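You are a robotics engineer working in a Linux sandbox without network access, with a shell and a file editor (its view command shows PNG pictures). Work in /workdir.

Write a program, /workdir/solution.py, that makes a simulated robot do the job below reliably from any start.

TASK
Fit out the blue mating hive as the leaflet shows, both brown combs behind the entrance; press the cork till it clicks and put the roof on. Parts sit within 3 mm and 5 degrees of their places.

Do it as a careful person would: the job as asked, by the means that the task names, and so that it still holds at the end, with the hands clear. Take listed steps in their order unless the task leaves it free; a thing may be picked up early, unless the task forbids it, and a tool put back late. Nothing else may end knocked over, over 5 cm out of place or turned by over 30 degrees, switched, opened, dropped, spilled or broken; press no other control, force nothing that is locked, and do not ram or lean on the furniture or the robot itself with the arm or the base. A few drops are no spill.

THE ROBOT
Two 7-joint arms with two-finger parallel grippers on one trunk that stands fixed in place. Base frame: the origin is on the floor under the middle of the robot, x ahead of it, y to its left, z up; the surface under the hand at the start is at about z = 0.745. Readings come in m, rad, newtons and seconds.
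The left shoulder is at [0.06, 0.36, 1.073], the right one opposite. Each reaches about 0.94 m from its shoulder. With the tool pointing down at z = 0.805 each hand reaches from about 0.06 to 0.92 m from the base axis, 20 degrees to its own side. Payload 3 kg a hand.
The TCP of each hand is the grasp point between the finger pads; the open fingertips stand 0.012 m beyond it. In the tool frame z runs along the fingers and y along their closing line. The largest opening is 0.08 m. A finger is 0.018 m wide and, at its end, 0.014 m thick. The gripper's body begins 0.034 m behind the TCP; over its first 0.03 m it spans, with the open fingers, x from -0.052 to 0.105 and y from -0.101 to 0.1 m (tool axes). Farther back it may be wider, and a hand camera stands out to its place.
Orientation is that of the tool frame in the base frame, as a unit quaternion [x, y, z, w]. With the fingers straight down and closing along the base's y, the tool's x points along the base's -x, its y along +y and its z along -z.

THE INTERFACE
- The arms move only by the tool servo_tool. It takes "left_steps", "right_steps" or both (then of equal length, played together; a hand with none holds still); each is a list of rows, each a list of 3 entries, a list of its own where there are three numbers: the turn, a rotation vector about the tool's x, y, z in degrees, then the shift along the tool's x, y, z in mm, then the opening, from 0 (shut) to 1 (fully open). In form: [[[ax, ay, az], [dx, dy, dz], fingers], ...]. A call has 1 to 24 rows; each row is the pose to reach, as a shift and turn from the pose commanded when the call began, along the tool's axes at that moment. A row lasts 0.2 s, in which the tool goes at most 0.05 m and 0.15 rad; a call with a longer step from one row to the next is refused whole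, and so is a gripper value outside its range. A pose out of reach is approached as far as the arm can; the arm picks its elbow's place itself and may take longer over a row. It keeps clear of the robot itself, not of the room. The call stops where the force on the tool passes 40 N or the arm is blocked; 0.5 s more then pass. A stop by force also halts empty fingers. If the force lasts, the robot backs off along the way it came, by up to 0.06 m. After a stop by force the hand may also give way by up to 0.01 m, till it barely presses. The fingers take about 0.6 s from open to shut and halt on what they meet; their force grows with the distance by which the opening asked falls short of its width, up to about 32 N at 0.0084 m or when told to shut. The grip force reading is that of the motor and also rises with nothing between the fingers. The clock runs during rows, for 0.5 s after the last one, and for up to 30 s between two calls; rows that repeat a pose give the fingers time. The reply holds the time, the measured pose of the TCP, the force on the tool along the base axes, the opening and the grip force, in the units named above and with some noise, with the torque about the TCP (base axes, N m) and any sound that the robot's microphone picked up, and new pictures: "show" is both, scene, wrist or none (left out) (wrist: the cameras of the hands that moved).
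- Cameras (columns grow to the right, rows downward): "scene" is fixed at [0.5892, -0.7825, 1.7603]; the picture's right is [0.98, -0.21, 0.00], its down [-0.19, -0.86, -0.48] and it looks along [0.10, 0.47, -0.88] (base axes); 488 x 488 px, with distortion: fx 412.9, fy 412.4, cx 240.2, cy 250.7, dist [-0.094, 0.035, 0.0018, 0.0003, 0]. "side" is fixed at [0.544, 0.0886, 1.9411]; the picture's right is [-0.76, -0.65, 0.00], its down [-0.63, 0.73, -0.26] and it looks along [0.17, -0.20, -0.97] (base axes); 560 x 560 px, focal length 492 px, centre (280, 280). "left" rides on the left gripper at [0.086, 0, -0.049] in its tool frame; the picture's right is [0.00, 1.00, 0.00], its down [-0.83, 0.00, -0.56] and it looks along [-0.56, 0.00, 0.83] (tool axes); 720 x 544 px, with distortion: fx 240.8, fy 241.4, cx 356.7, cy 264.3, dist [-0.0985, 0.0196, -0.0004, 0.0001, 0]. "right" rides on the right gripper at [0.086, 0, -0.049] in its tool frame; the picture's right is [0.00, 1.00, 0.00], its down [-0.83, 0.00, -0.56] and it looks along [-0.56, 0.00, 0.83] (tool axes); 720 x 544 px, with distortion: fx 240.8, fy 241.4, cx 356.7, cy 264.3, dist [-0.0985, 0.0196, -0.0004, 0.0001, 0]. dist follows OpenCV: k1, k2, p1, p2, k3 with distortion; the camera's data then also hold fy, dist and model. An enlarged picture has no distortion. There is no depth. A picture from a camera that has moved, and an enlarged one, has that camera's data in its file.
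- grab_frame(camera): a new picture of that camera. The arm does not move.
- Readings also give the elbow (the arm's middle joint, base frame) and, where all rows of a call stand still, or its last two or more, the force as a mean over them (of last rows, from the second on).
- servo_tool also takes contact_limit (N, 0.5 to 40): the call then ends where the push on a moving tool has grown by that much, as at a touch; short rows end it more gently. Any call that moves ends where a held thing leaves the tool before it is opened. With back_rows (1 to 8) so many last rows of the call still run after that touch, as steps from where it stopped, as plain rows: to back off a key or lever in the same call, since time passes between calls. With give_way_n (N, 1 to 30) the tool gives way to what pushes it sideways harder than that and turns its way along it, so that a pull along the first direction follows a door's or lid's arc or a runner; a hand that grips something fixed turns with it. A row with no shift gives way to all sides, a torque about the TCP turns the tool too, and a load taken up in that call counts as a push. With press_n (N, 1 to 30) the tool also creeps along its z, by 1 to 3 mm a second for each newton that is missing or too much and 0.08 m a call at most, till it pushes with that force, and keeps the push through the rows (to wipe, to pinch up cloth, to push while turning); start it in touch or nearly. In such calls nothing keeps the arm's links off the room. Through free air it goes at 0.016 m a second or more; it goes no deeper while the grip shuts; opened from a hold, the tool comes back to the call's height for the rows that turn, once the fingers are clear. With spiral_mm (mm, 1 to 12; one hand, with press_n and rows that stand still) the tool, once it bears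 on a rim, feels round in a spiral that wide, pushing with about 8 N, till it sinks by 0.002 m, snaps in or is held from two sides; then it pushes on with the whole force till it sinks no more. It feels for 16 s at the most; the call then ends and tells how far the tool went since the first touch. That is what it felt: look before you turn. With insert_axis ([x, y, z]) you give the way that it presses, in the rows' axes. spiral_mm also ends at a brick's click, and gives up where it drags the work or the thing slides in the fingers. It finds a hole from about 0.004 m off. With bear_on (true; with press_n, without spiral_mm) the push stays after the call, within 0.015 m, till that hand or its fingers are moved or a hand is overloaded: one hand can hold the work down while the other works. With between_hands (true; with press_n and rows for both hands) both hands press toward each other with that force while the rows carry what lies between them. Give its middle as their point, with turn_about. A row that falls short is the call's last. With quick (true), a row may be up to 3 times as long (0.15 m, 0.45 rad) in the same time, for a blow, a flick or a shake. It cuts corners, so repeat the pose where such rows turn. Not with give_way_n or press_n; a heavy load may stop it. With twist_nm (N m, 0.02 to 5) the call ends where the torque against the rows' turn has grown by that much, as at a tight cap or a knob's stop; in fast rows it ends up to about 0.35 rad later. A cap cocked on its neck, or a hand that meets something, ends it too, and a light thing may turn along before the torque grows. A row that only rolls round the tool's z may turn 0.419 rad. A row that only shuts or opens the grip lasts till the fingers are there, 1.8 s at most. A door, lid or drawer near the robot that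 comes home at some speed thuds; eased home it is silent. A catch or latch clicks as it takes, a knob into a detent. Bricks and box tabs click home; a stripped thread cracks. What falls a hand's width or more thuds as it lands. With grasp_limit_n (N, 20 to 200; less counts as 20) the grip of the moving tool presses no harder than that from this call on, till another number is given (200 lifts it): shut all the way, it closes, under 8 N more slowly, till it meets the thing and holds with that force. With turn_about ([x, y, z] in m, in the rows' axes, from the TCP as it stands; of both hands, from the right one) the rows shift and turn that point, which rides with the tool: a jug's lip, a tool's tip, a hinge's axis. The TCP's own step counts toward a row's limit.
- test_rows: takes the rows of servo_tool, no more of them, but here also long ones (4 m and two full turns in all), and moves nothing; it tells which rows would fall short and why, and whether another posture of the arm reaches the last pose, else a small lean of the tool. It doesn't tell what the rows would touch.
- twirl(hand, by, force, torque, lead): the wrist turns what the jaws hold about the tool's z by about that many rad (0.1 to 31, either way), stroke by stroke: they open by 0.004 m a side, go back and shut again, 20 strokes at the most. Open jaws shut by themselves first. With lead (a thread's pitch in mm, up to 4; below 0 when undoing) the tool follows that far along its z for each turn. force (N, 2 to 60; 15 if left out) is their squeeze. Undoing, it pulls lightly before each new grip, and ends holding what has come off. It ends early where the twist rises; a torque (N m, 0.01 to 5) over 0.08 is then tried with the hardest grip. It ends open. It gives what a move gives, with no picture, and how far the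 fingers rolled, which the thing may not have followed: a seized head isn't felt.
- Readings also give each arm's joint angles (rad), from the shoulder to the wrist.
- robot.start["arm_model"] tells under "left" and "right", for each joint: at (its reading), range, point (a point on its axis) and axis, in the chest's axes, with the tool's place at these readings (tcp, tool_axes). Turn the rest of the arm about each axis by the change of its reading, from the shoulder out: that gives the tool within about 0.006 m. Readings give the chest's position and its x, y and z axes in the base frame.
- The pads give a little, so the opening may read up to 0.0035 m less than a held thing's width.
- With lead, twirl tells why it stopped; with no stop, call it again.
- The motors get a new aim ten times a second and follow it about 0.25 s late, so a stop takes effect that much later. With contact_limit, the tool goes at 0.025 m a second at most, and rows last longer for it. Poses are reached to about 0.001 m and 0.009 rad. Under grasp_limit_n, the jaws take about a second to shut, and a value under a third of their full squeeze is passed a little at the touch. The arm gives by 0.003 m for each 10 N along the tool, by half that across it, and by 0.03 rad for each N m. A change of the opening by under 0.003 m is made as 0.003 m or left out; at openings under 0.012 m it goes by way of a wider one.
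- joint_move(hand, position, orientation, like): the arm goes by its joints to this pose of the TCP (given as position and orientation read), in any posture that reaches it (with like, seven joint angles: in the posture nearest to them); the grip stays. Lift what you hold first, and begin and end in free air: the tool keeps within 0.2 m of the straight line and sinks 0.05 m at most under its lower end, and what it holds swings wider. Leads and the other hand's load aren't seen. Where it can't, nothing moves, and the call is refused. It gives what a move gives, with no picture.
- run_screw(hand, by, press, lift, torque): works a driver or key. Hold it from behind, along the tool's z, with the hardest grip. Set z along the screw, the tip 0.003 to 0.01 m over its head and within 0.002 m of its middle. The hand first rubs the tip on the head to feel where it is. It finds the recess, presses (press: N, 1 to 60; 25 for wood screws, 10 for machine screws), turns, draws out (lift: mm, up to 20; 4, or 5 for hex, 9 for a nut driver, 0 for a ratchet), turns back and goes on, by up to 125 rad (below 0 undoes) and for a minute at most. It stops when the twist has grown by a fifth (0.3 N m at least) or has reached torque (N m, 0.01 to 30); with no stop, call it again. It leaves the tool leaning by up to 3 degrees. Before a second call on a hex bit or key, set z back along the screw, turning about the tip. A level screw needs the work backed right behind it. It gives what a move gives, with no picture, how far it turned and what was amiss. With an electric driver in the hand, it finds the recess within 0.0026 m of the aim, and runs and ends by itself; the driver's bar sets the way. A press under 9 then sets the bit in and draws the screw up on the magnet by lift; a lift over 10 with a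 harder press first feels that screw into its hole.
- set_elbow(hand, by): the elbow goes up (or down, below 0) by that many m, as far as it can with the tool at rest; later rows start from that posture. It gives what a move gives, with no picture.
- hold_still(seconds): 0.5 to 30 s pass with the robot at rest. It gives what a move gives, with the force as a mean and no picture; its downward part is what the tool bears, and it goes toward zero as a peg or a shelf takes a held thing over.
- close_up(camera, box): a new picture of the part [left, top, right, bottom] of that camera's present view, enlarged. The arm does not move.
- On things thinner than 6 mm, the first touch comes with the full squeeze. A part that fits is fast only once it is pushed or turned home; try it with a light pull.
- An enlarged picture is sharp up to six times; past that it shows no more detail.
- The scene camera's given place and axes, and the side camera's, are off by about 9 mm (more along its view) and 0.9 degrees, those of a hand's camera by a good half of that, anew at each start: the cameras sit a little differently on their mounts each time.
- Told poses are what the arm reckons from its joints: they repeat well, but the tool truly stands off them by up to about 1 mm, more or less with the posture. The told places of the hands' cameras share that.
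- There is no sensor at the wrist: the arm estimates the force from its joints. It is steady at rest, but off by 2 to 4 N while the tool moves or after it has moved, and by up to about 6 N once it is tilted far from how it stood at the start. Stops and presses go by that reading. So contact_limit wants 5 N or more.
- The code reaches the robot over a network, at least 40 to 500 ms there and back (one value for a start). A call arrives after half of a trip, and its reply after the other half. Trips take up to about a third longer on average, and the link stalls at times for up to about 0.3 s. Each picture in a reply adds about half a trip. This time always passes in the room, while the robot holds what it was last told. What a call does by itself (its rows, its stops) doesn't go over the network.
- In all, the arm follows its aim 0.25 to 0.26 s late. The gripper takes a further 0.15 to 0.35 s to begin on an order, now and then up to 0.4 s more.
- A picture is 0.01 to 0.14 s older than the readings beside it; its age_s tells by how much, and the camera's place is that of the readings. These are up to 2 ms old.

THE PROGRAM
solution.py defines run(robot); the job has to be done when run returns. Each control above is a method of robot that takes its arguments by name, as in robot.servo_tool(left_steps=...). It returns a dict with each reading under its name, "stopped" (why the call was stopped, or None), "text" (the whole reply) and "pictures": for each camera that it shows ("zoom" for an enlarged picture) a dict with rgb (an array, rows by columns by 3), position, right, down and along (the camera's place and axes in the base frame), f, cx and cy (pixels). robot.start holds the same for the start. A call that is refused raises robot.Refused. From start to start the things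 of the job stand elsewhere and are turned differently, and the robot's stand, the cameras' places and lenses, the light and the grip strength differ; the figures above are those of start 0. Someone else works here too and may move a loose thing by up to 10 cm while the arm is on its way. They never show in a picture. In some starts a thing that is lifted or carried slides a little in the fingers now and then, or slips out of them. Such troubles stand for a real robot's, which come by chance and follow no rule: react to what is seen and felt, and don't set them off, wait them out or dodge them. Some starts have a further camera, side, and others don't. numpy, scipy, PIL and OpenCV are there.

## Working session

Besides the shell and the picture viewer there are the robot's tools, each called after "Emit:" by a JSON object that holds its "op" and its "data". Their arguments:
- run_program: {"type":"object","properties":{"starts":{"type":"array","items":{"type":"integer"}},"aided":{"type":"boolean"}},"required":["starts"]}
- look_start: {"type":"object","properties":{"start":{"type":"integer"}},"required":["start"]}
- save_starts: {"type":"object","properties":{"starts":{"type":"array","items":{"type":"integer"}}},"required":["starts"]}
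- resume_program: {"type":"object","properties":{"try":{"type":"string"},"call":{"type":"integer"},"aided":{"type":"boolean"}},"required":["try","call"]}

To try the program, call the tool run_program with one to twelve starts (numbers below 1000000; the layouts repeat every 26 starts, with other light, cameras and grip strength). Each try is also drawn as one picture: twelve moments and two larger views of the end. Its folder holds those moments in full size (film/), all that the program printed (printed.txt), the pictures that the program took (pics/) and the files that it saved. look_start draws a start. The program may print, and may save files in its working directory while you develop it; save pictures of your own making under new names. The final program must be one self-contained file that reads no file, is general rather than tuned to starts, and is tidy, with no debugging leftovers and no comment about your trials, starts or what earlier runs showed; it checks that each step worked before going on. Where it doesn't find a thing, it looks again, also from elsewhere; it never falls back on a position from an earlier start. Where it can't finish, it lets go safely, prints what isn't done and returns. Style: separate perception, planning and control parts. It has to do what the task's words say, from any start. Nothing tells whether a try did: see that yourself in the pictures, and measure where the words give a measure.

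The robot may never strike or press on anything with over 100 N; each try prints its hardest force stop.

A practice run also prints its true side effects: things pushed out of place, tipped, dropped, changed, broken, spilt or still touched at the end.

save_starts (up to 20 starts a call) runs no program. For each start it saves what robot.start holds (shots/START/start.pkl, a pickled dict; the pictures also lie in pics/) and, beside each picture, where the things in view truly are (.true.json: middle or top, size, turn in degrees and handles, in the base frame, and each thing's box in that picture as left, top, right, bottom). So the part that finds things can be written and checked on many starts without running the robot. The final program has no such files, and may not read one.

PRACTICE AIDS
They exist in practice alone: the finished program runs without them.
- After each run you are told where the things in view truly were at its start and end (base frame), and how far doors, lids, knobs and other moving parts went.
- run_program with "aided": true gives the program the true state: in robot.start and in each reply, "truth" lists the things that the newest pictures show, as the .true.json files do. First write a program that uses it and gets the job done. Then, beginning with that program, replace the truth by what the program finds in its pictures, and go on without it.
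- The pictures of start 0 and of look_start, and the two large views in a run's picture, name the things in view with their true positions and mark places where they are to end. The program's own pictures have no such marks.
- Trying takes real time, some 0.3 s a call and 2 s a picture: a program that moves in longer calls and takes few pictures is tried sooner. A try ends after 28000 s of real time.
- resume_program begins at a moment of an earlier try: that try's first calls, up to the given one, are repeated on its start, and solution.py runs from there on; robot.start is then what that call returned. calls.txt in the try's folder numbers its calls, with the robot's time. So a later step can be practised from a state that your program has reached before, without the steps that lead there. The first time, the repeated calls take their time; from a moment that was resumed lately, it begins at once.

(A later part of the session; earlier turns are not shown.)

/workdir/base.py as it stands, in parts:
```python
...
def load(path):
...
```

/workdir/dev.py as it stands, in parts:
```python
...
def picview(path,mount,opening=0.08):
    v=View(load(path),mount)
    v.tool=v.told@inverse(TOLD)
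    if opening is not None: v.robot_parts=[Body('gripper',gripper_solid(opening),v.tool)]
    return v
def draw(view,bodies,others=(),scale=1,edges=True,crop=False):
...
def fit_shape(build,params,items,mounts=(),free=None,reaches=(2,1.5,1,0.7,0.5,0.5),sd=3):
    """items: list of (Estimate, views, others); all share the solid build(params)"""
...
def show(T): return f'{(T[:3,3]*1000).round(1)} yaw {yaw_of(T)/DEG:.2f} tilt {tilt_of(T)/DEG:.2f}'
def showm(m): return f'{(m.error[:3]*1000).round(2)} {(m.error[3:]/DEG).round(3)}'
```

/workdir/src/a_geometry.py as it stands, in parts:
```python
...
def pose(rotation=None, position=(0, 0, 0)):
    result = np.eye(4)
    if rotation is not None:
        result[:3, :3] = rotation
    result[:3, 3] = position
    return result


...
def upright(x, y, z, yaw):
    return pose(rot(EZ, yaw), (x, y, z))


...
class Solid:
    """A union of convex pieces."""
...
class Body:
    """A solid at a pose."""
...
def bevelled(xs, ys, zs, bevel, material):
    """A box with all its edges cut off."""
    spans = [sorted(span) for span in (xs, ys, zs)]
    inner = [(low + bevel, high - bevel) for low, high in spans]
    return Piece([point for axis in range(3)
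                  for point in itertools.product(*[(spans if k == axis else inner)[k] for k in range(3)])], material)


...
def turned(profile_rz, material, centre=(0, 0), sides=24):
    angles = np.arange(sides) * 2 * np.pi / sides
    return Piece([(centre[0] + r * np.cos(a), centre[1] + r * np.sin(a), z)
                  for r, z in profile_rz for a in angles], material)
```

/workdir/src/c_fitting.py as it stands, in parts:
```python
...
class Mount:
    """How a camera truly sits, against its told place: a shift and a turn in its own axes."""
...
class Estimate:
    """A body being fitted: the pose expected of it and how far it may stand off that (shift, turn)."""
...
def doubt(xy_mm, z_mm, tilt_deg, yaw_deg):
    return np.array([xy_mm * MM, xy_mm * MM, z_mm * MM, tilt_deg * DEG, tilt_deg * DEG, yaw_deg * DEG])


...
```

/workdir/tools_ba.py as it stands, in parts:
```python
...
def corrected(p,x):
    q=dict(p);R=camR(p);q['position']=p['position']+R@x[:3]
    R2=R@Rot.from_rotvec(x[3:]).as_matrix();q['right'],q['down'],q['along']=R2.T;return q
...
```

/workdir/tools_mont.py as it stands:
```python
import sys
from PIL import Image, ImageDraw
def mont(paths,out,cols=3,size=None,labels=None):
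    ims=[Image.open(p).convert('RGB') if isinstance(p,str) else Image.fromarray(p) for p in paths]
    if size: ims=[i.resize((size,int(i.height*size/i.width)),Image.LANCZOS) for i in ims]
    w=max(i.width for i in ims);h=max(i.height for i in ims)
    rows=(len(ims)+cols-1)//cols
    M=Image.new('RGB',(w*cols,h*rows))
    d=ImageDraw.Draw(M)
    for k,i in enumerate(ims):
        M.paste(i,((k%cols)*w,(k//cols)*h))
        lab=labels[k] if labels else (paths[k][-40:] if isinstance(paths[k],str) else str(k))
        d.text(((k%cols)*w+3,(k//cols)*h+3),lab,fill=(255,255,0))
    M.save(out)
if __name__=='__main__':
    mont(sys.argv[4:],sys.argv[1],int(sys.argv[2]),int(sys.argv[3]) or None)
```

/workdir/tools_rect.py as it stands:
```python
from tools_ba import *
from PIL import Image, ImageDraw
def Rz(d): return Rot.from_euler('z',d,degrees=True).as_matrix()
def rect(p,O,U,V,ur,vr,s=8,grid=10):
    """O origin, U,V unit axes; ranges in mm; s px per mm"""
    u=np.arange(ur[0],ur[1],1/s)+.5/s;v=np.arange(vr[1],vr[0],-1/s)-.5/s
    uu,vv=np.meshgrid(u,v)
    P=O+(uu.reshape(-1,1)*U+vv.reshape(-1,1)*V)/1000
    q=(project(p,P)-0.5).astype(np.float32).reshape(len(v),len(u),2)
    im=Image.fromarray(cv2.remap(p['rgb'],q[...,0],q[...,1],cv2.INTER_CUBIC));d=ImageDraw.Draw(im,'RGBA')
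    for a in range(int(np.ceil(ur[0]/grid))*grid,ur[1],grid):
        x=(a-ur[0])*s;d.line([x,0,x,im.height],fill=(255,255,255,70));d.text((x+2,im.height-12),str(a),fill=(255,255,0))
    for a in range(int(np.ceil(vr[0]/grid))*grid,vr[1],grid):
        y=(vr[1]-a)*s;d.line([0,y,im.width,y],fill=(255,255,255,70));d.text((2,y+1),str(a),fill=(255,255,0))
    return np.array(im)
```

View /workdir/v/m.png

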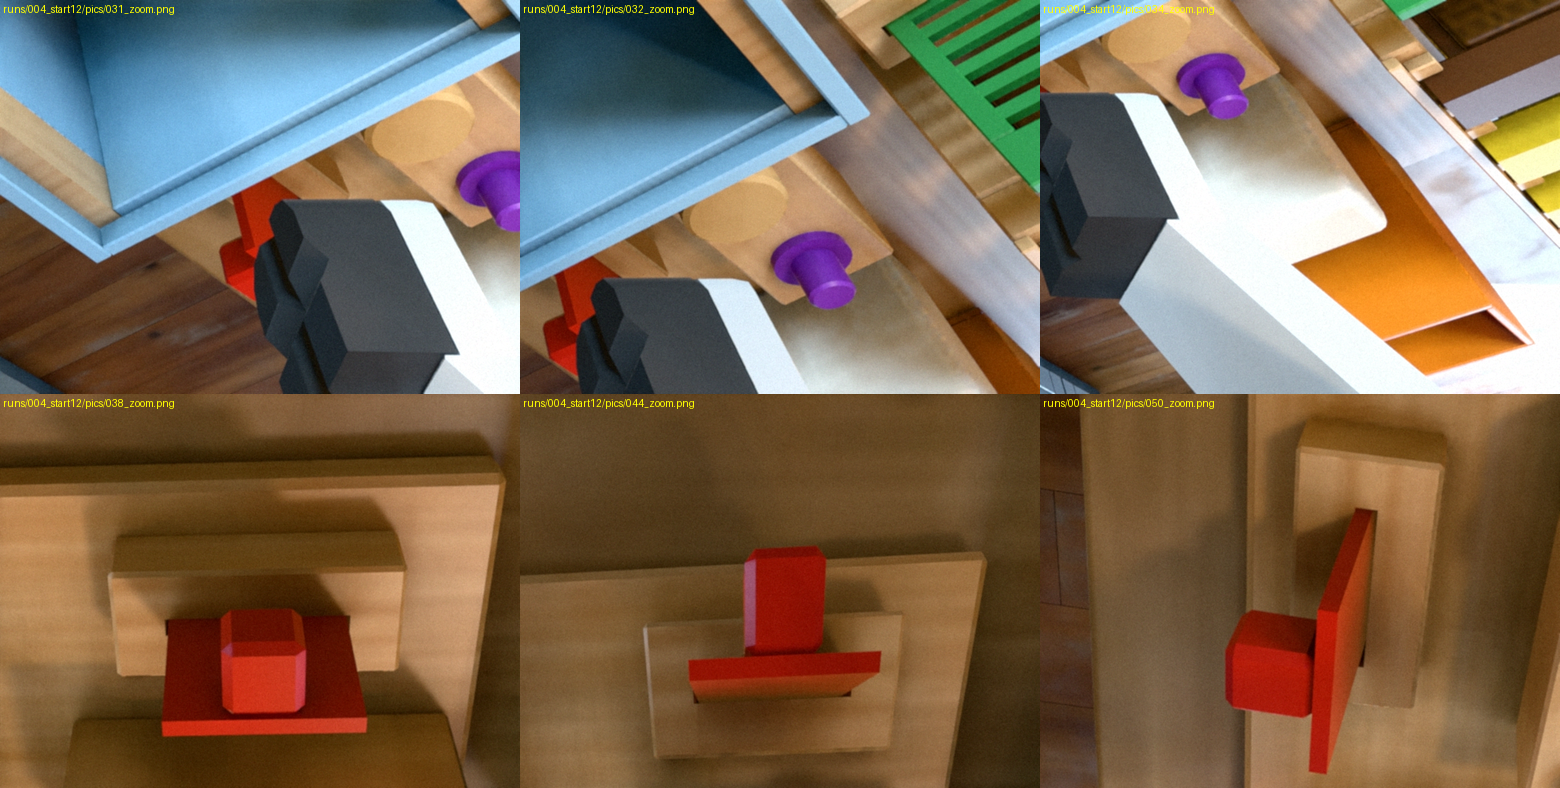

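```bash
cd /workdir && python3 tools_mont.py v/m.png 3 520 runs/004_start12/pics/0{39,45,51,41,47,53}_zoom.png; python3 tools_mont.py v/m2.png 3 520 runs/004_start12/pics/0{62,63,68,71,73,78}_zoom.png
```

```text
(no output)
```

View /workdir/v/m.png

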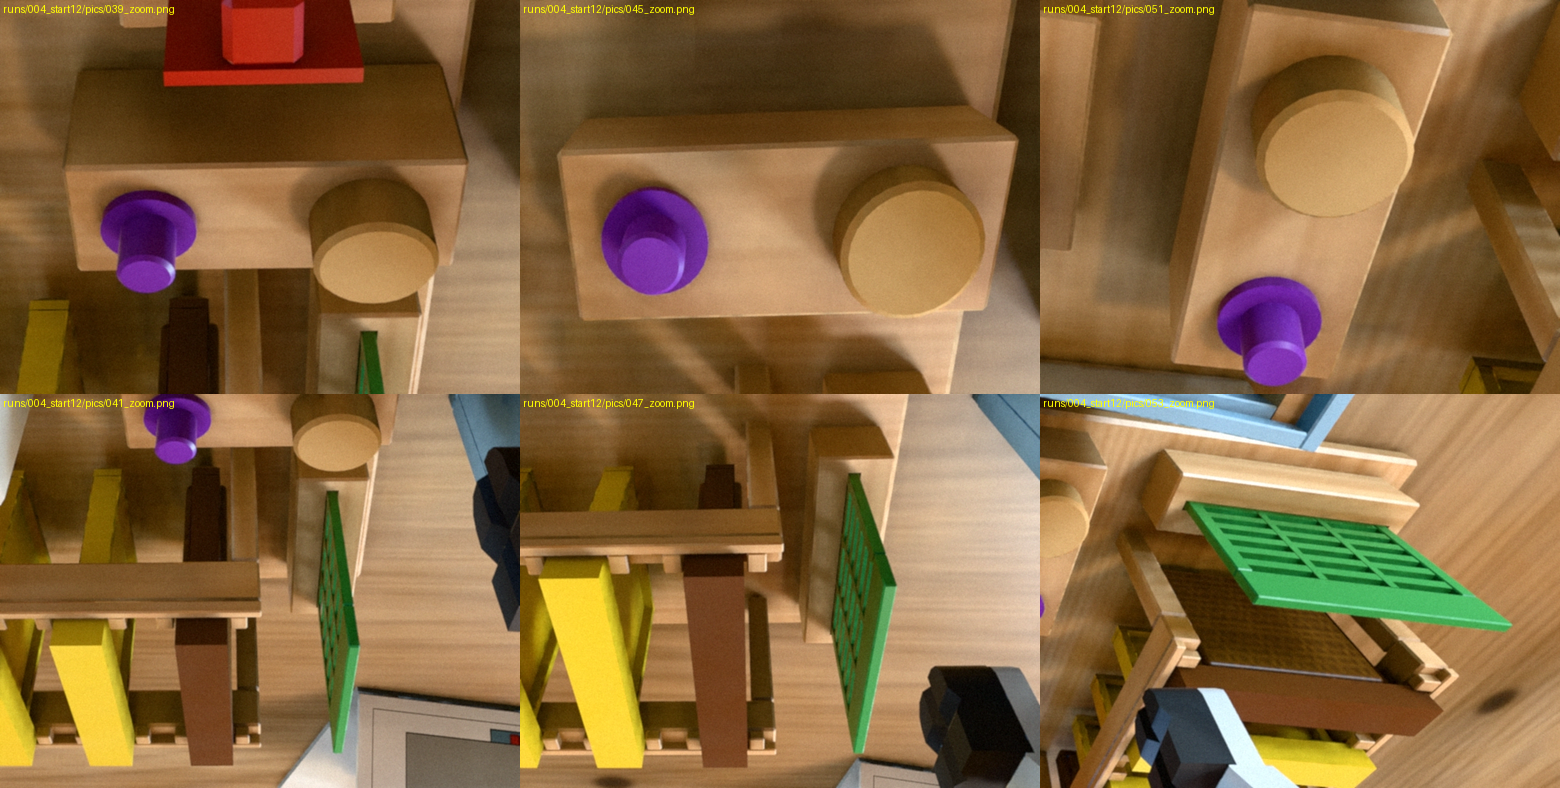

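View /workdir/v/m2.png

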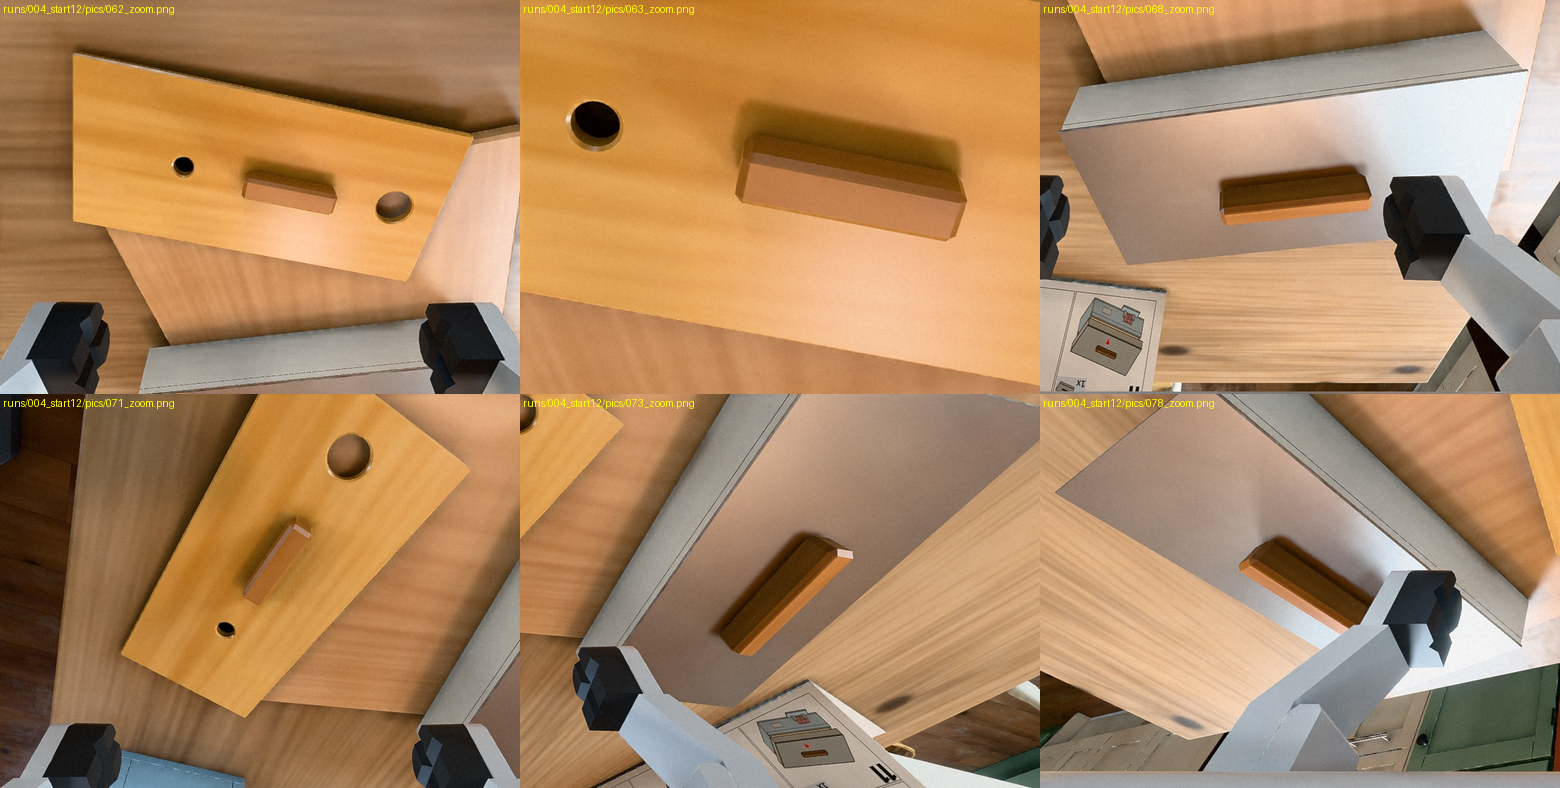

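```bash
cd /workdir && sed -i 's/^TOLD=.*/TOLD=pose(np.array([[0,1,0],[-0.8275,0,-0.5614],[-0.5614,0,0.8275]]).T,(0.08635,0,-0.0484))/' dev.py && cat > f4.py <<'E'
from dev import *
mr=Mount(5*MM,.6*DEG);mr.error=np.array([1.6e-3,-2.35e-3,-4.65e-3,*(np.array([.68,-.28,-.54])*DEG)])
P='runs/004_start12/pics/'
def VV(ns,m=mr): return [picview(P+f'{n:03d}_zoom.png',m) for n in ns]
def gate(p):
    P=type('P',(),p)
    return Solid([box((-P.w,P.w),(-P.t,P.t),(0,P.h),'red'),bevelled((-P.kw,P.kw),(-P.t+P.ki,-P.kd),(P.kz0,P.kz1),P.b,'red')])
G=dict(w=20,t=2,h=52,kw=7,kd=19,kz0=35,kz1=49,b=2,ki=0.1)
def board(p):
    P=type('P',(),p);w='wood'
    pc=[box((-P.L,P.L),(-P.W,P.W),(0,12),w),
        box((P.gx-P.gl,P.gx+P.gl),(P.gy-P.gw,P.gy+P.gw),(12,P.gz),w),
        box((P.bx-P.bl,P.bx+P.bl),(P.by-P.bw,P.by+P.bw),(12,P.bz),w),
        box((P.ex-P.ew,P.ex+P.ew),(P.ry-P.el,P.ry+P.el),(12,P.ez),w)]
    for s in(-1,1):
        pc.append(box((P.r0,P.r1),(P.ry+s*P.ri,P.ry+s*P.ro),(P.rz0,P.rz1),w))
        for x in (P.r0+P.pw,P.r1-P.pw): pc.append(box((x-P.pw,x+P.pw),(P.ry+s*P.ri,P.ry+s*P.ro),(12,P.rz0),w))
    return Solid(pc)
B=dict(L=140,W=135,gx=-83,gl=32,gy=-108,gw=14,gz=26,bx=-83,bl=46,by=-45,bw=18,bz=46,ex=-116,ew=12,ry=65,el=57,ez=30,r0=-85,r1=131,ri=48,ro=58,rz0=66,rz1=86,pw=5)
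if __name__=='__main__':
    V=VV((38,44,50,56))
    e=Estimate(Body('gate',gate(G),pose(rot(EZ,-88*DEG)@rot(EX,4*DEG),(0.659,-0.3667,0.757))),doubt(5,1,4,4))
    fit([e],V,reaches_mm=(4,3,2,1));print(show(e.body.pose),e.support)
    G=fit_shape(gate,G,[(e,V,[])],free=['w','t','kw','kd','kz0','kz1','b']);print(show(e.body.pose))
    ims=[draw(v,[e.body]) for v in V[:3]]
    V=VV((38,39,41,44,45,47,50,51,53,56,57,58,40,46,52))
    b=Estimate(Body('board',board(B),upright(.769,-.446,.745,-88*DEG)),doubt(.5,.01,.01,1))
    B=fit_shape(board,B,[(b,V,[e.body])],reaches=(5,4,3,2,1.5,1,1),sd=5);print(show(b.body.pose))
    mont(ims+[draw(V[i],[b.body]) for i in(0,1,2,5,8,11)],'v/m.png',3,520)
E
python3 f4.py; cat tools_mont.py
```

```text
[ 656.5 -366.9  757.9] yaw -87.85 tilt 0.45 0.37635344
w=19.94(0.04), t=1.83(0.02), kw=8.03(0.03), kd=18.89(0.04), kz0=36.70(0.15), kz1=51.79(0.07), b=2.02(0.04)
[ 659.2 -366.6  758.2] yaw -87.73 tilt 3.57
L=139.56(0.09), W=134.23(0.10), gx=-82.92(0.10), gl=32.89(0.05), gy=-106.49(0.10), gw=14.93(0.03), gz=28.11(0.10), bx=-81.81(0.11), bl=46.51(0.06), by=-44.45(0.10), bw=19.29(0.03), bz=48.08(0.08), ex=-115.11(0.10), ew=13.89(0.04), ry=65.11(0.12), el=55.42(0.12), ez=35.04(0.12), r0=-82.90(0.11), r1=132.51(0.22), ri=47.65(0.07), ro=58.32(0.07), rz0=67.34(0.10), rz1=86.91(0.05), pw=5.00(0.04)
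[ 768.5 -445.4  745. ] yaw -87.81 tilt 0.01
import sys
from PIL import Image, ImageDraw
def mont(paths,out,cols=3,size=None,labels=None):
    ims=[Image.open(p).convert('RGB') if isinstance(p,str) else Image.fromarray(p) for p in paths]
    if size: ims=[i.resize((size,int(i.height*size/i.width)),Image.LANCZOS) for i in ims]
    w=max(i.width for i in ims);h=max(i.height for i in ims)
    rows=(len(ims)+cols-1)//cols
    M=Image.new('RGB',(w*cols,h*rows))
    d=ImageDraw.Draw(M)
    for k,i in enumerate(ims):
        M.paste(i,((k%cols)*w,(k//cols)*h))
        lab=labels[k] if labels else (paths[k][-40:] if isinstance(paths[k],str) else str(k))
        d.text(((k%cols)*w+3,(k//cols)*h+3),lab,fill=(255,255,0))
    M.save(out)
if __name__=='__main__':
    mont(sys.argv[4:],sys.argv[1],int(sys.argv[2]),int(sys.argv[3]) or None)
```

View /workdir/v/m.png

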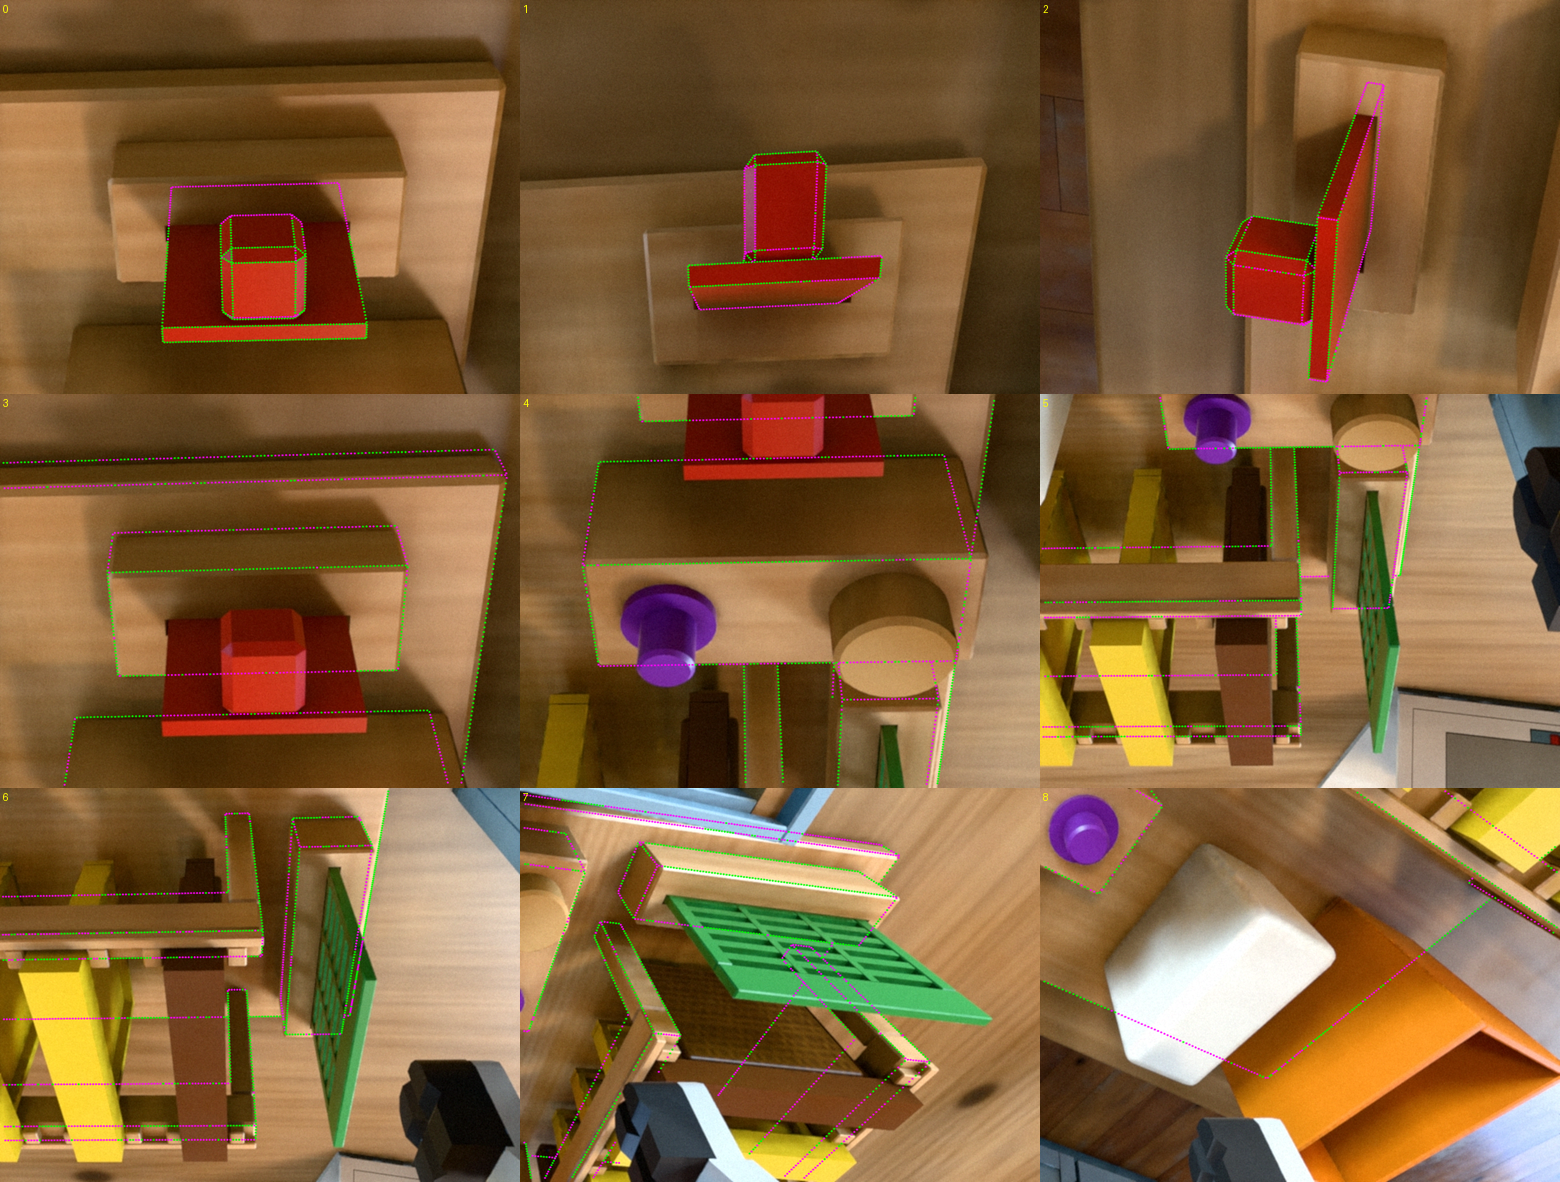

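```bash
cd /workdir && cat > f5.py <<'E'
from f4 import *
from tools_rect import rect,corrected
T=upright(.7685,-.4454,.745,-87.8*DEG);O=T[:3,3];X,Y,Z=T[:3,:3].T
def pic(n): return corrected(load(P+f'{n:03d}_zoom.png'),mr.error)
ims=[rect(pic(41),O+Y*0.0068,X,Z,(-140,10),(0,105),5),rect(pic(47),O+Z*0.087,X,Y,(-140,10),(-10,135),5)[:525],
     rect(pic(47),O+Z*0.087,X,Y,(-140,10),(30,135),5),rect(pic(53),O+X*-0.083,Y,Z,(-10,140),(0,105),5),
     rect(pic(45),O+Z*0.047,X,Y,(-145,5),(-100,5),5),rect(pic(53),O+X*-0.130,Y,Z,(-10,140),(0,105),5)]
mont(ims,'v/m.png',2)
E
python3 f5.py
```

```text
(no output)
```

View /workdir/v/m.png

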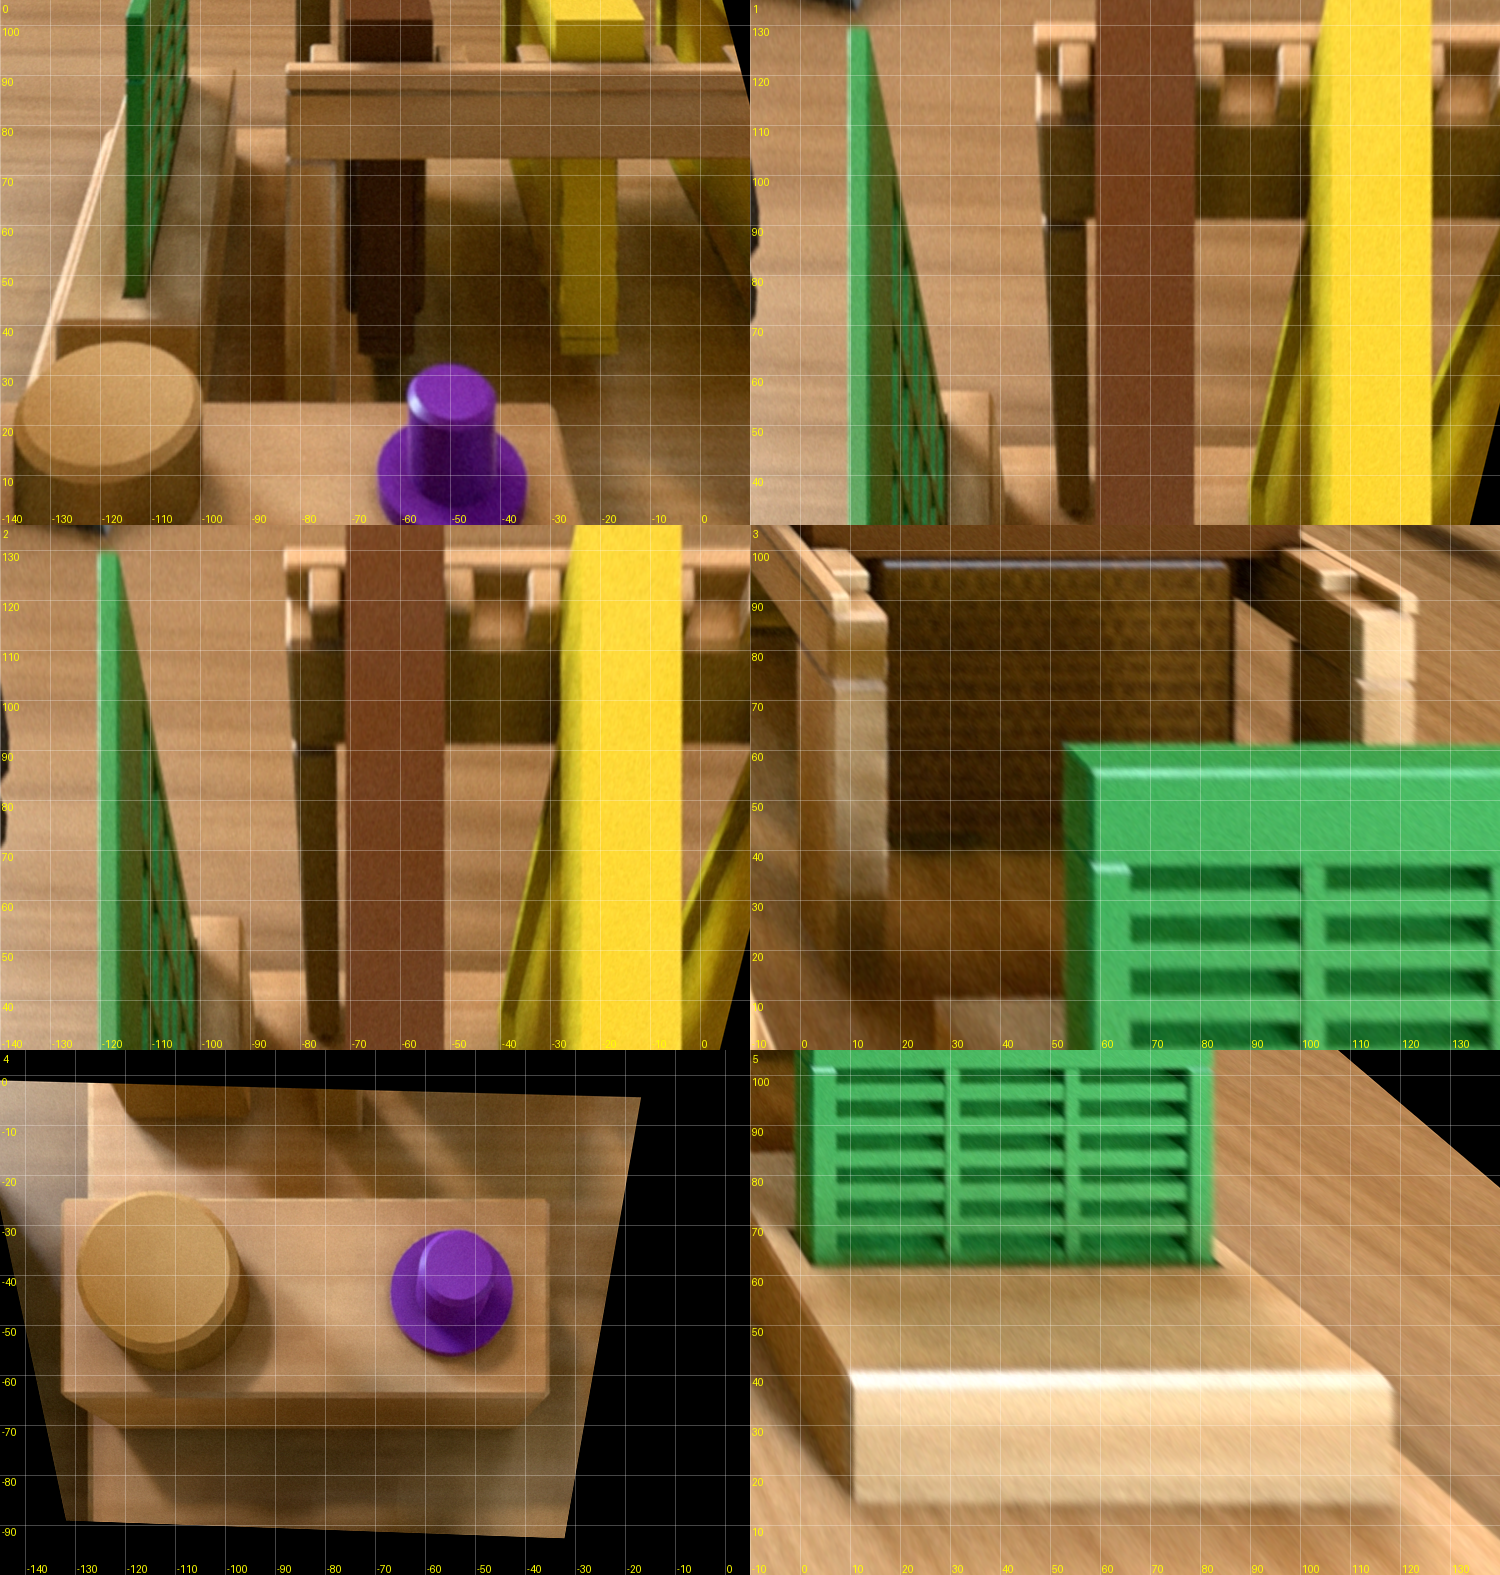

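```bash
cd /workdir && cat > f6.py <<'E'
from f4 import *
ml=Mount(5*MM,.6*DEG);ml.error[3:]=np.array([.08,.15,-.18])*DEG
def cover(p):
    P=type('P',(),p)
    return Solid([box((-P.L,P.L),(-P.W,P.W),(0,P.t),'amber'),bevelled((P.hx-P.hl,P.hx+P.hl),(-P.hw,P.hw),(P.t-P.hi,P.h),P.b,'handle'),
      turned([(P.r1,P.t-1),(P.r1,P.t+.02)],'hole',(P.x1,0)),turned([(P.r2,P.t-1),(P.r2,P.t+.02)],'hole',(P.x2,0))])
C=dict(L=113,W=53.5,t=5,hx=20,hl=25,hw=7,h=20,b=2,hi=0.1,r1=7.5,x1=-47,r2=11.5,x2=85)
def roof(p):
    P=type('P',(),p)
    return Solid([box((-P.l,P.l),(-P.w,P.w),(0,P.t-P.s),'grey'),box((-P.L,P.L),(-P.W,P.W),(P.t-P.s,P.t),'tin'),bevelled((-P.hl,P.hl),(-P.hw,P.hw),(P.t-P.hi,P.h),P.b,'handle')])
R=dict(L=128,W=69,l=127,w=68,t=45,s=1,hl=40,hw=8,h=63,b=3,hi=.1)
if __name__=='__main__':
  V=VV((62,63,64,67,68,71,72,73,76,77,78),ml)
  best=None
  for dz in(-4,-8,0):
    ml.error=np.r_[np.array([0,-.56,.83])*dz*MM,np.array([.08,.15,-.18])*DEG]
    Rc=rot(EY,-7*DEG)@rot(EZ,79*DEG)
    c=Estimate(Body('cover',cover(C),pose(Rc,np.array([.709,.182,.767])-Rc[:,2]*.01)),doubt(1,1,3,1))
    r=Estimate(Body('roof',roof(R),upright(.925,.226,.757,100*DEG)),doubt(1,.1,.05,1))
    fit([c,r],V,mounts=[ml],reaches_mm=(10,8,6,4,3,2,1,.7));print(showm(ml),show(c.body.pose),c.support,show(r.body.pose),r.support)
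  for k in range(2):
    C=fit_shape(cover,C,[(c,V,[r.body])],[ml],free=[k for k in C if k not in('L','W','hi')],reaches=(5,4,3,2,1,.7,.5),sd=4);print(showm(ml),show(c.body.pose))
  R=fit_shape(roof,R,[(r,V,[c.body])],free=[k for k in R if k not in('hi','s')],reaches=(5,4,3,2,1,.7),sd=4);print(show(r.body.pose))
  mont([draw(V[i],[c.body,r.body]) for i in(0,1,4,5,7,10)],'v/m.png',3,520)
E
python3 f6.py
```

```text
[ -2.02   5.95 -11.53] [-0.057  0.236  0.048] [709.5 181.8 759.4] yaw 78.62 tilt 7.12 0.81098115 [926.5 225.9 757. ] yaw 99.71 tilt 0.04 0.5812002
[ -2.02   5.91 -11.49] [-0.062  0.239  0.043] [709.5 181.8 759.3] yaw 78.62 tilt 7.12 0.8107135 [926.4 225.9 757. ] yaw 99.72 tilt 0.04 0.5726128
[ 0.48  8.33 -8.52] [ 0.883 -0.389 -0.18 ] [709.5 181.4 755.9] yaw 78.35 tilt 6.63 0.7567158 [924.3 225.3 757. ] yaw 100.00 tilt 0.05 0.3788486
t=5.66(0.33), hx=17.67(0.08), hl=27.52(0.03), hw=7.02(0.02), h=19.98(0.33), b=2.00(0.02), r1=6.06(0.04), x1=-46.70(0.09), r2=11.00(0.06), x2=84.45(0.10)
[-1.58  3.5  -9.57] [-0.294  0.145 -0.156] [709.5 181.7 756.6] yaw 78.77 tilt 6.99
t=5.67(0.33), hx=17.67(0.08), hl=27.52(0.03), hw=7.02(0.02), h=19.99(0.33), b=2.00(0.02), r1=6.06(0.04), x1=-46.70(0.09), r2=11.00(0.06), x2=84.45(0.10)
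[-1.58  3.51 -9.57] [-0.294  0.145 -0.156] [709.5 181.7 756.6] yaw 78.77 tilt 6.99
L=127.76(0.08), W=68.54(0.11), l=127.14(0.14), w=67.66(0.21), t=43.50(0.15), hl=42.60(0.13), hw=8.00(0.08), h=63.10(0.16), b=2.94(0.07)
[925.  225.8 757.1] yaw 99.81 tilt 0.04
```

View /workdir/v/m.png

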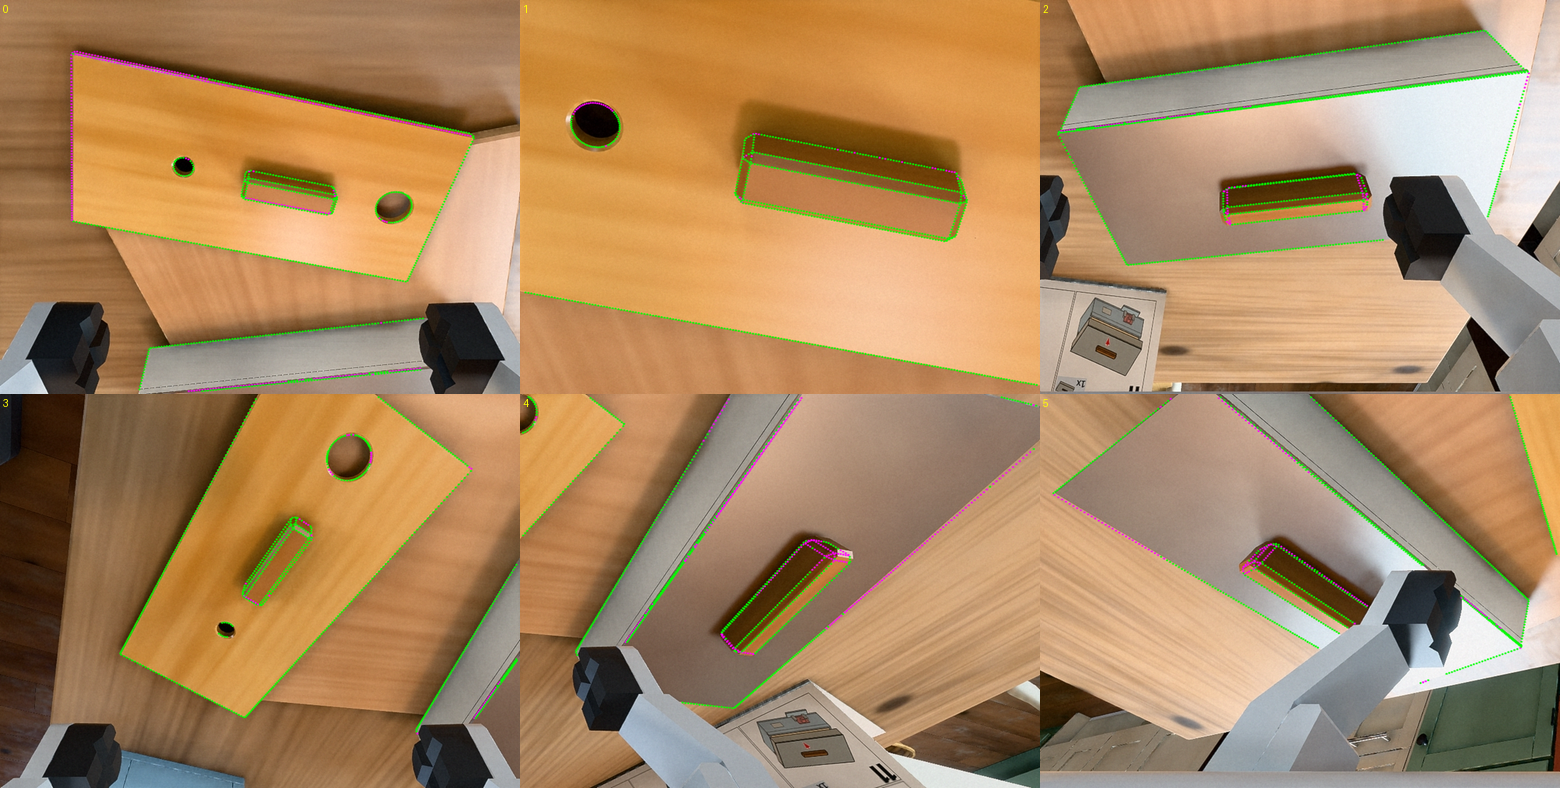

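```bash
cd /workdir && cat > f7.py <<'E'
from f6 import *
ml.error=np.r_[np.array([-1.58,3.5,-9.57])*MM,np.array([-.294,.145,-.156])*DEG]
log=pickle.load(open('runs/006_start12/log.pkl','rb'))
def tool(r): return pose(Rotation.from_quat(r['right_orientation']).as_matrix(),r['right_position'])
if __name__=='__main__':
    print([(n,z['rgb'].shape,round(z['f'])) for n,r,z in log])
    from tools_rect import rect,corrected
    ims=[]
    for name,k,ax,ur,vr,s in(('holder',1,1,(-20,20),(-5,52),11),('cork',1,1,(-20,20),(-5,52),11),('brown',1,1,(-20,20),(-5,90),6.6),('yellow',1,1,(-20,20),(-5,90),6.6),('brown',0,0,(-60,60),(-5,90),6.6),('yellow',0,0,(-60,60),(-5,90),6.6)):
        n,r,z=[l for l in log if l[0]==name][k];T=tool(r)
        ims.append(rect(corrected(z,ml.error),T[:3,3],T[:3,ax],T[:3,2],ur,vr,s,grid=5 if s>10 else 10)[:626])
    Image.fromarray(np.vstack([np.pad(np.hstack(ims[:4]),((0,0),(0,1584-sum(i.shape[1] for i in ims[:4])),(0,0))),np.hstack(ims[4:6])])).save('v/m.png')
E
python3 f7.py
```

```text
[('hiveL', (546, 720, 3), 480), ('hiveL', (546, 720, 3), 446), ('gate_own', (546, 720, 3), 403), ('gate', (546, 720, 3), 1425), ('gate', (546, 720, 3), 1425), ('gate', (546, 720, 3), 1425), ('holder_own', (546, 720, 3), 403), ('holder', (546, 720, 3), 1425), ('holder', (546, 720, 3), 1425), ('holder', (546, 720, 3), 1425), ('cork_own', (546, 720, 3), 403), ('cork', (546, 720, 3), 1425), ('cork', (546, 720, 3), 1425), ('cork', (546, 720, 3), 1425), ('excluder_own', (546, 720, 3), 403), ('excluder', (546, 720, 3), 1092), ('excluder', (546, 720, 3), 1092), ('excluder', (546, 720, 3), 1092), ('brown_own', (546, 720, 3), 403), ('brown', (546, 720, 3), 1092), ('brown', (546, 720, 3), 1092), ('brown', (546, 720, 3), 1092), ('yellow_own', (546, 720, 3), 403), ('yellow', (546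, 720, 3), 1092), ('yellow', (546, 720, 3), 1092), ('yellow', (546, 720, 3), 1092)]
```

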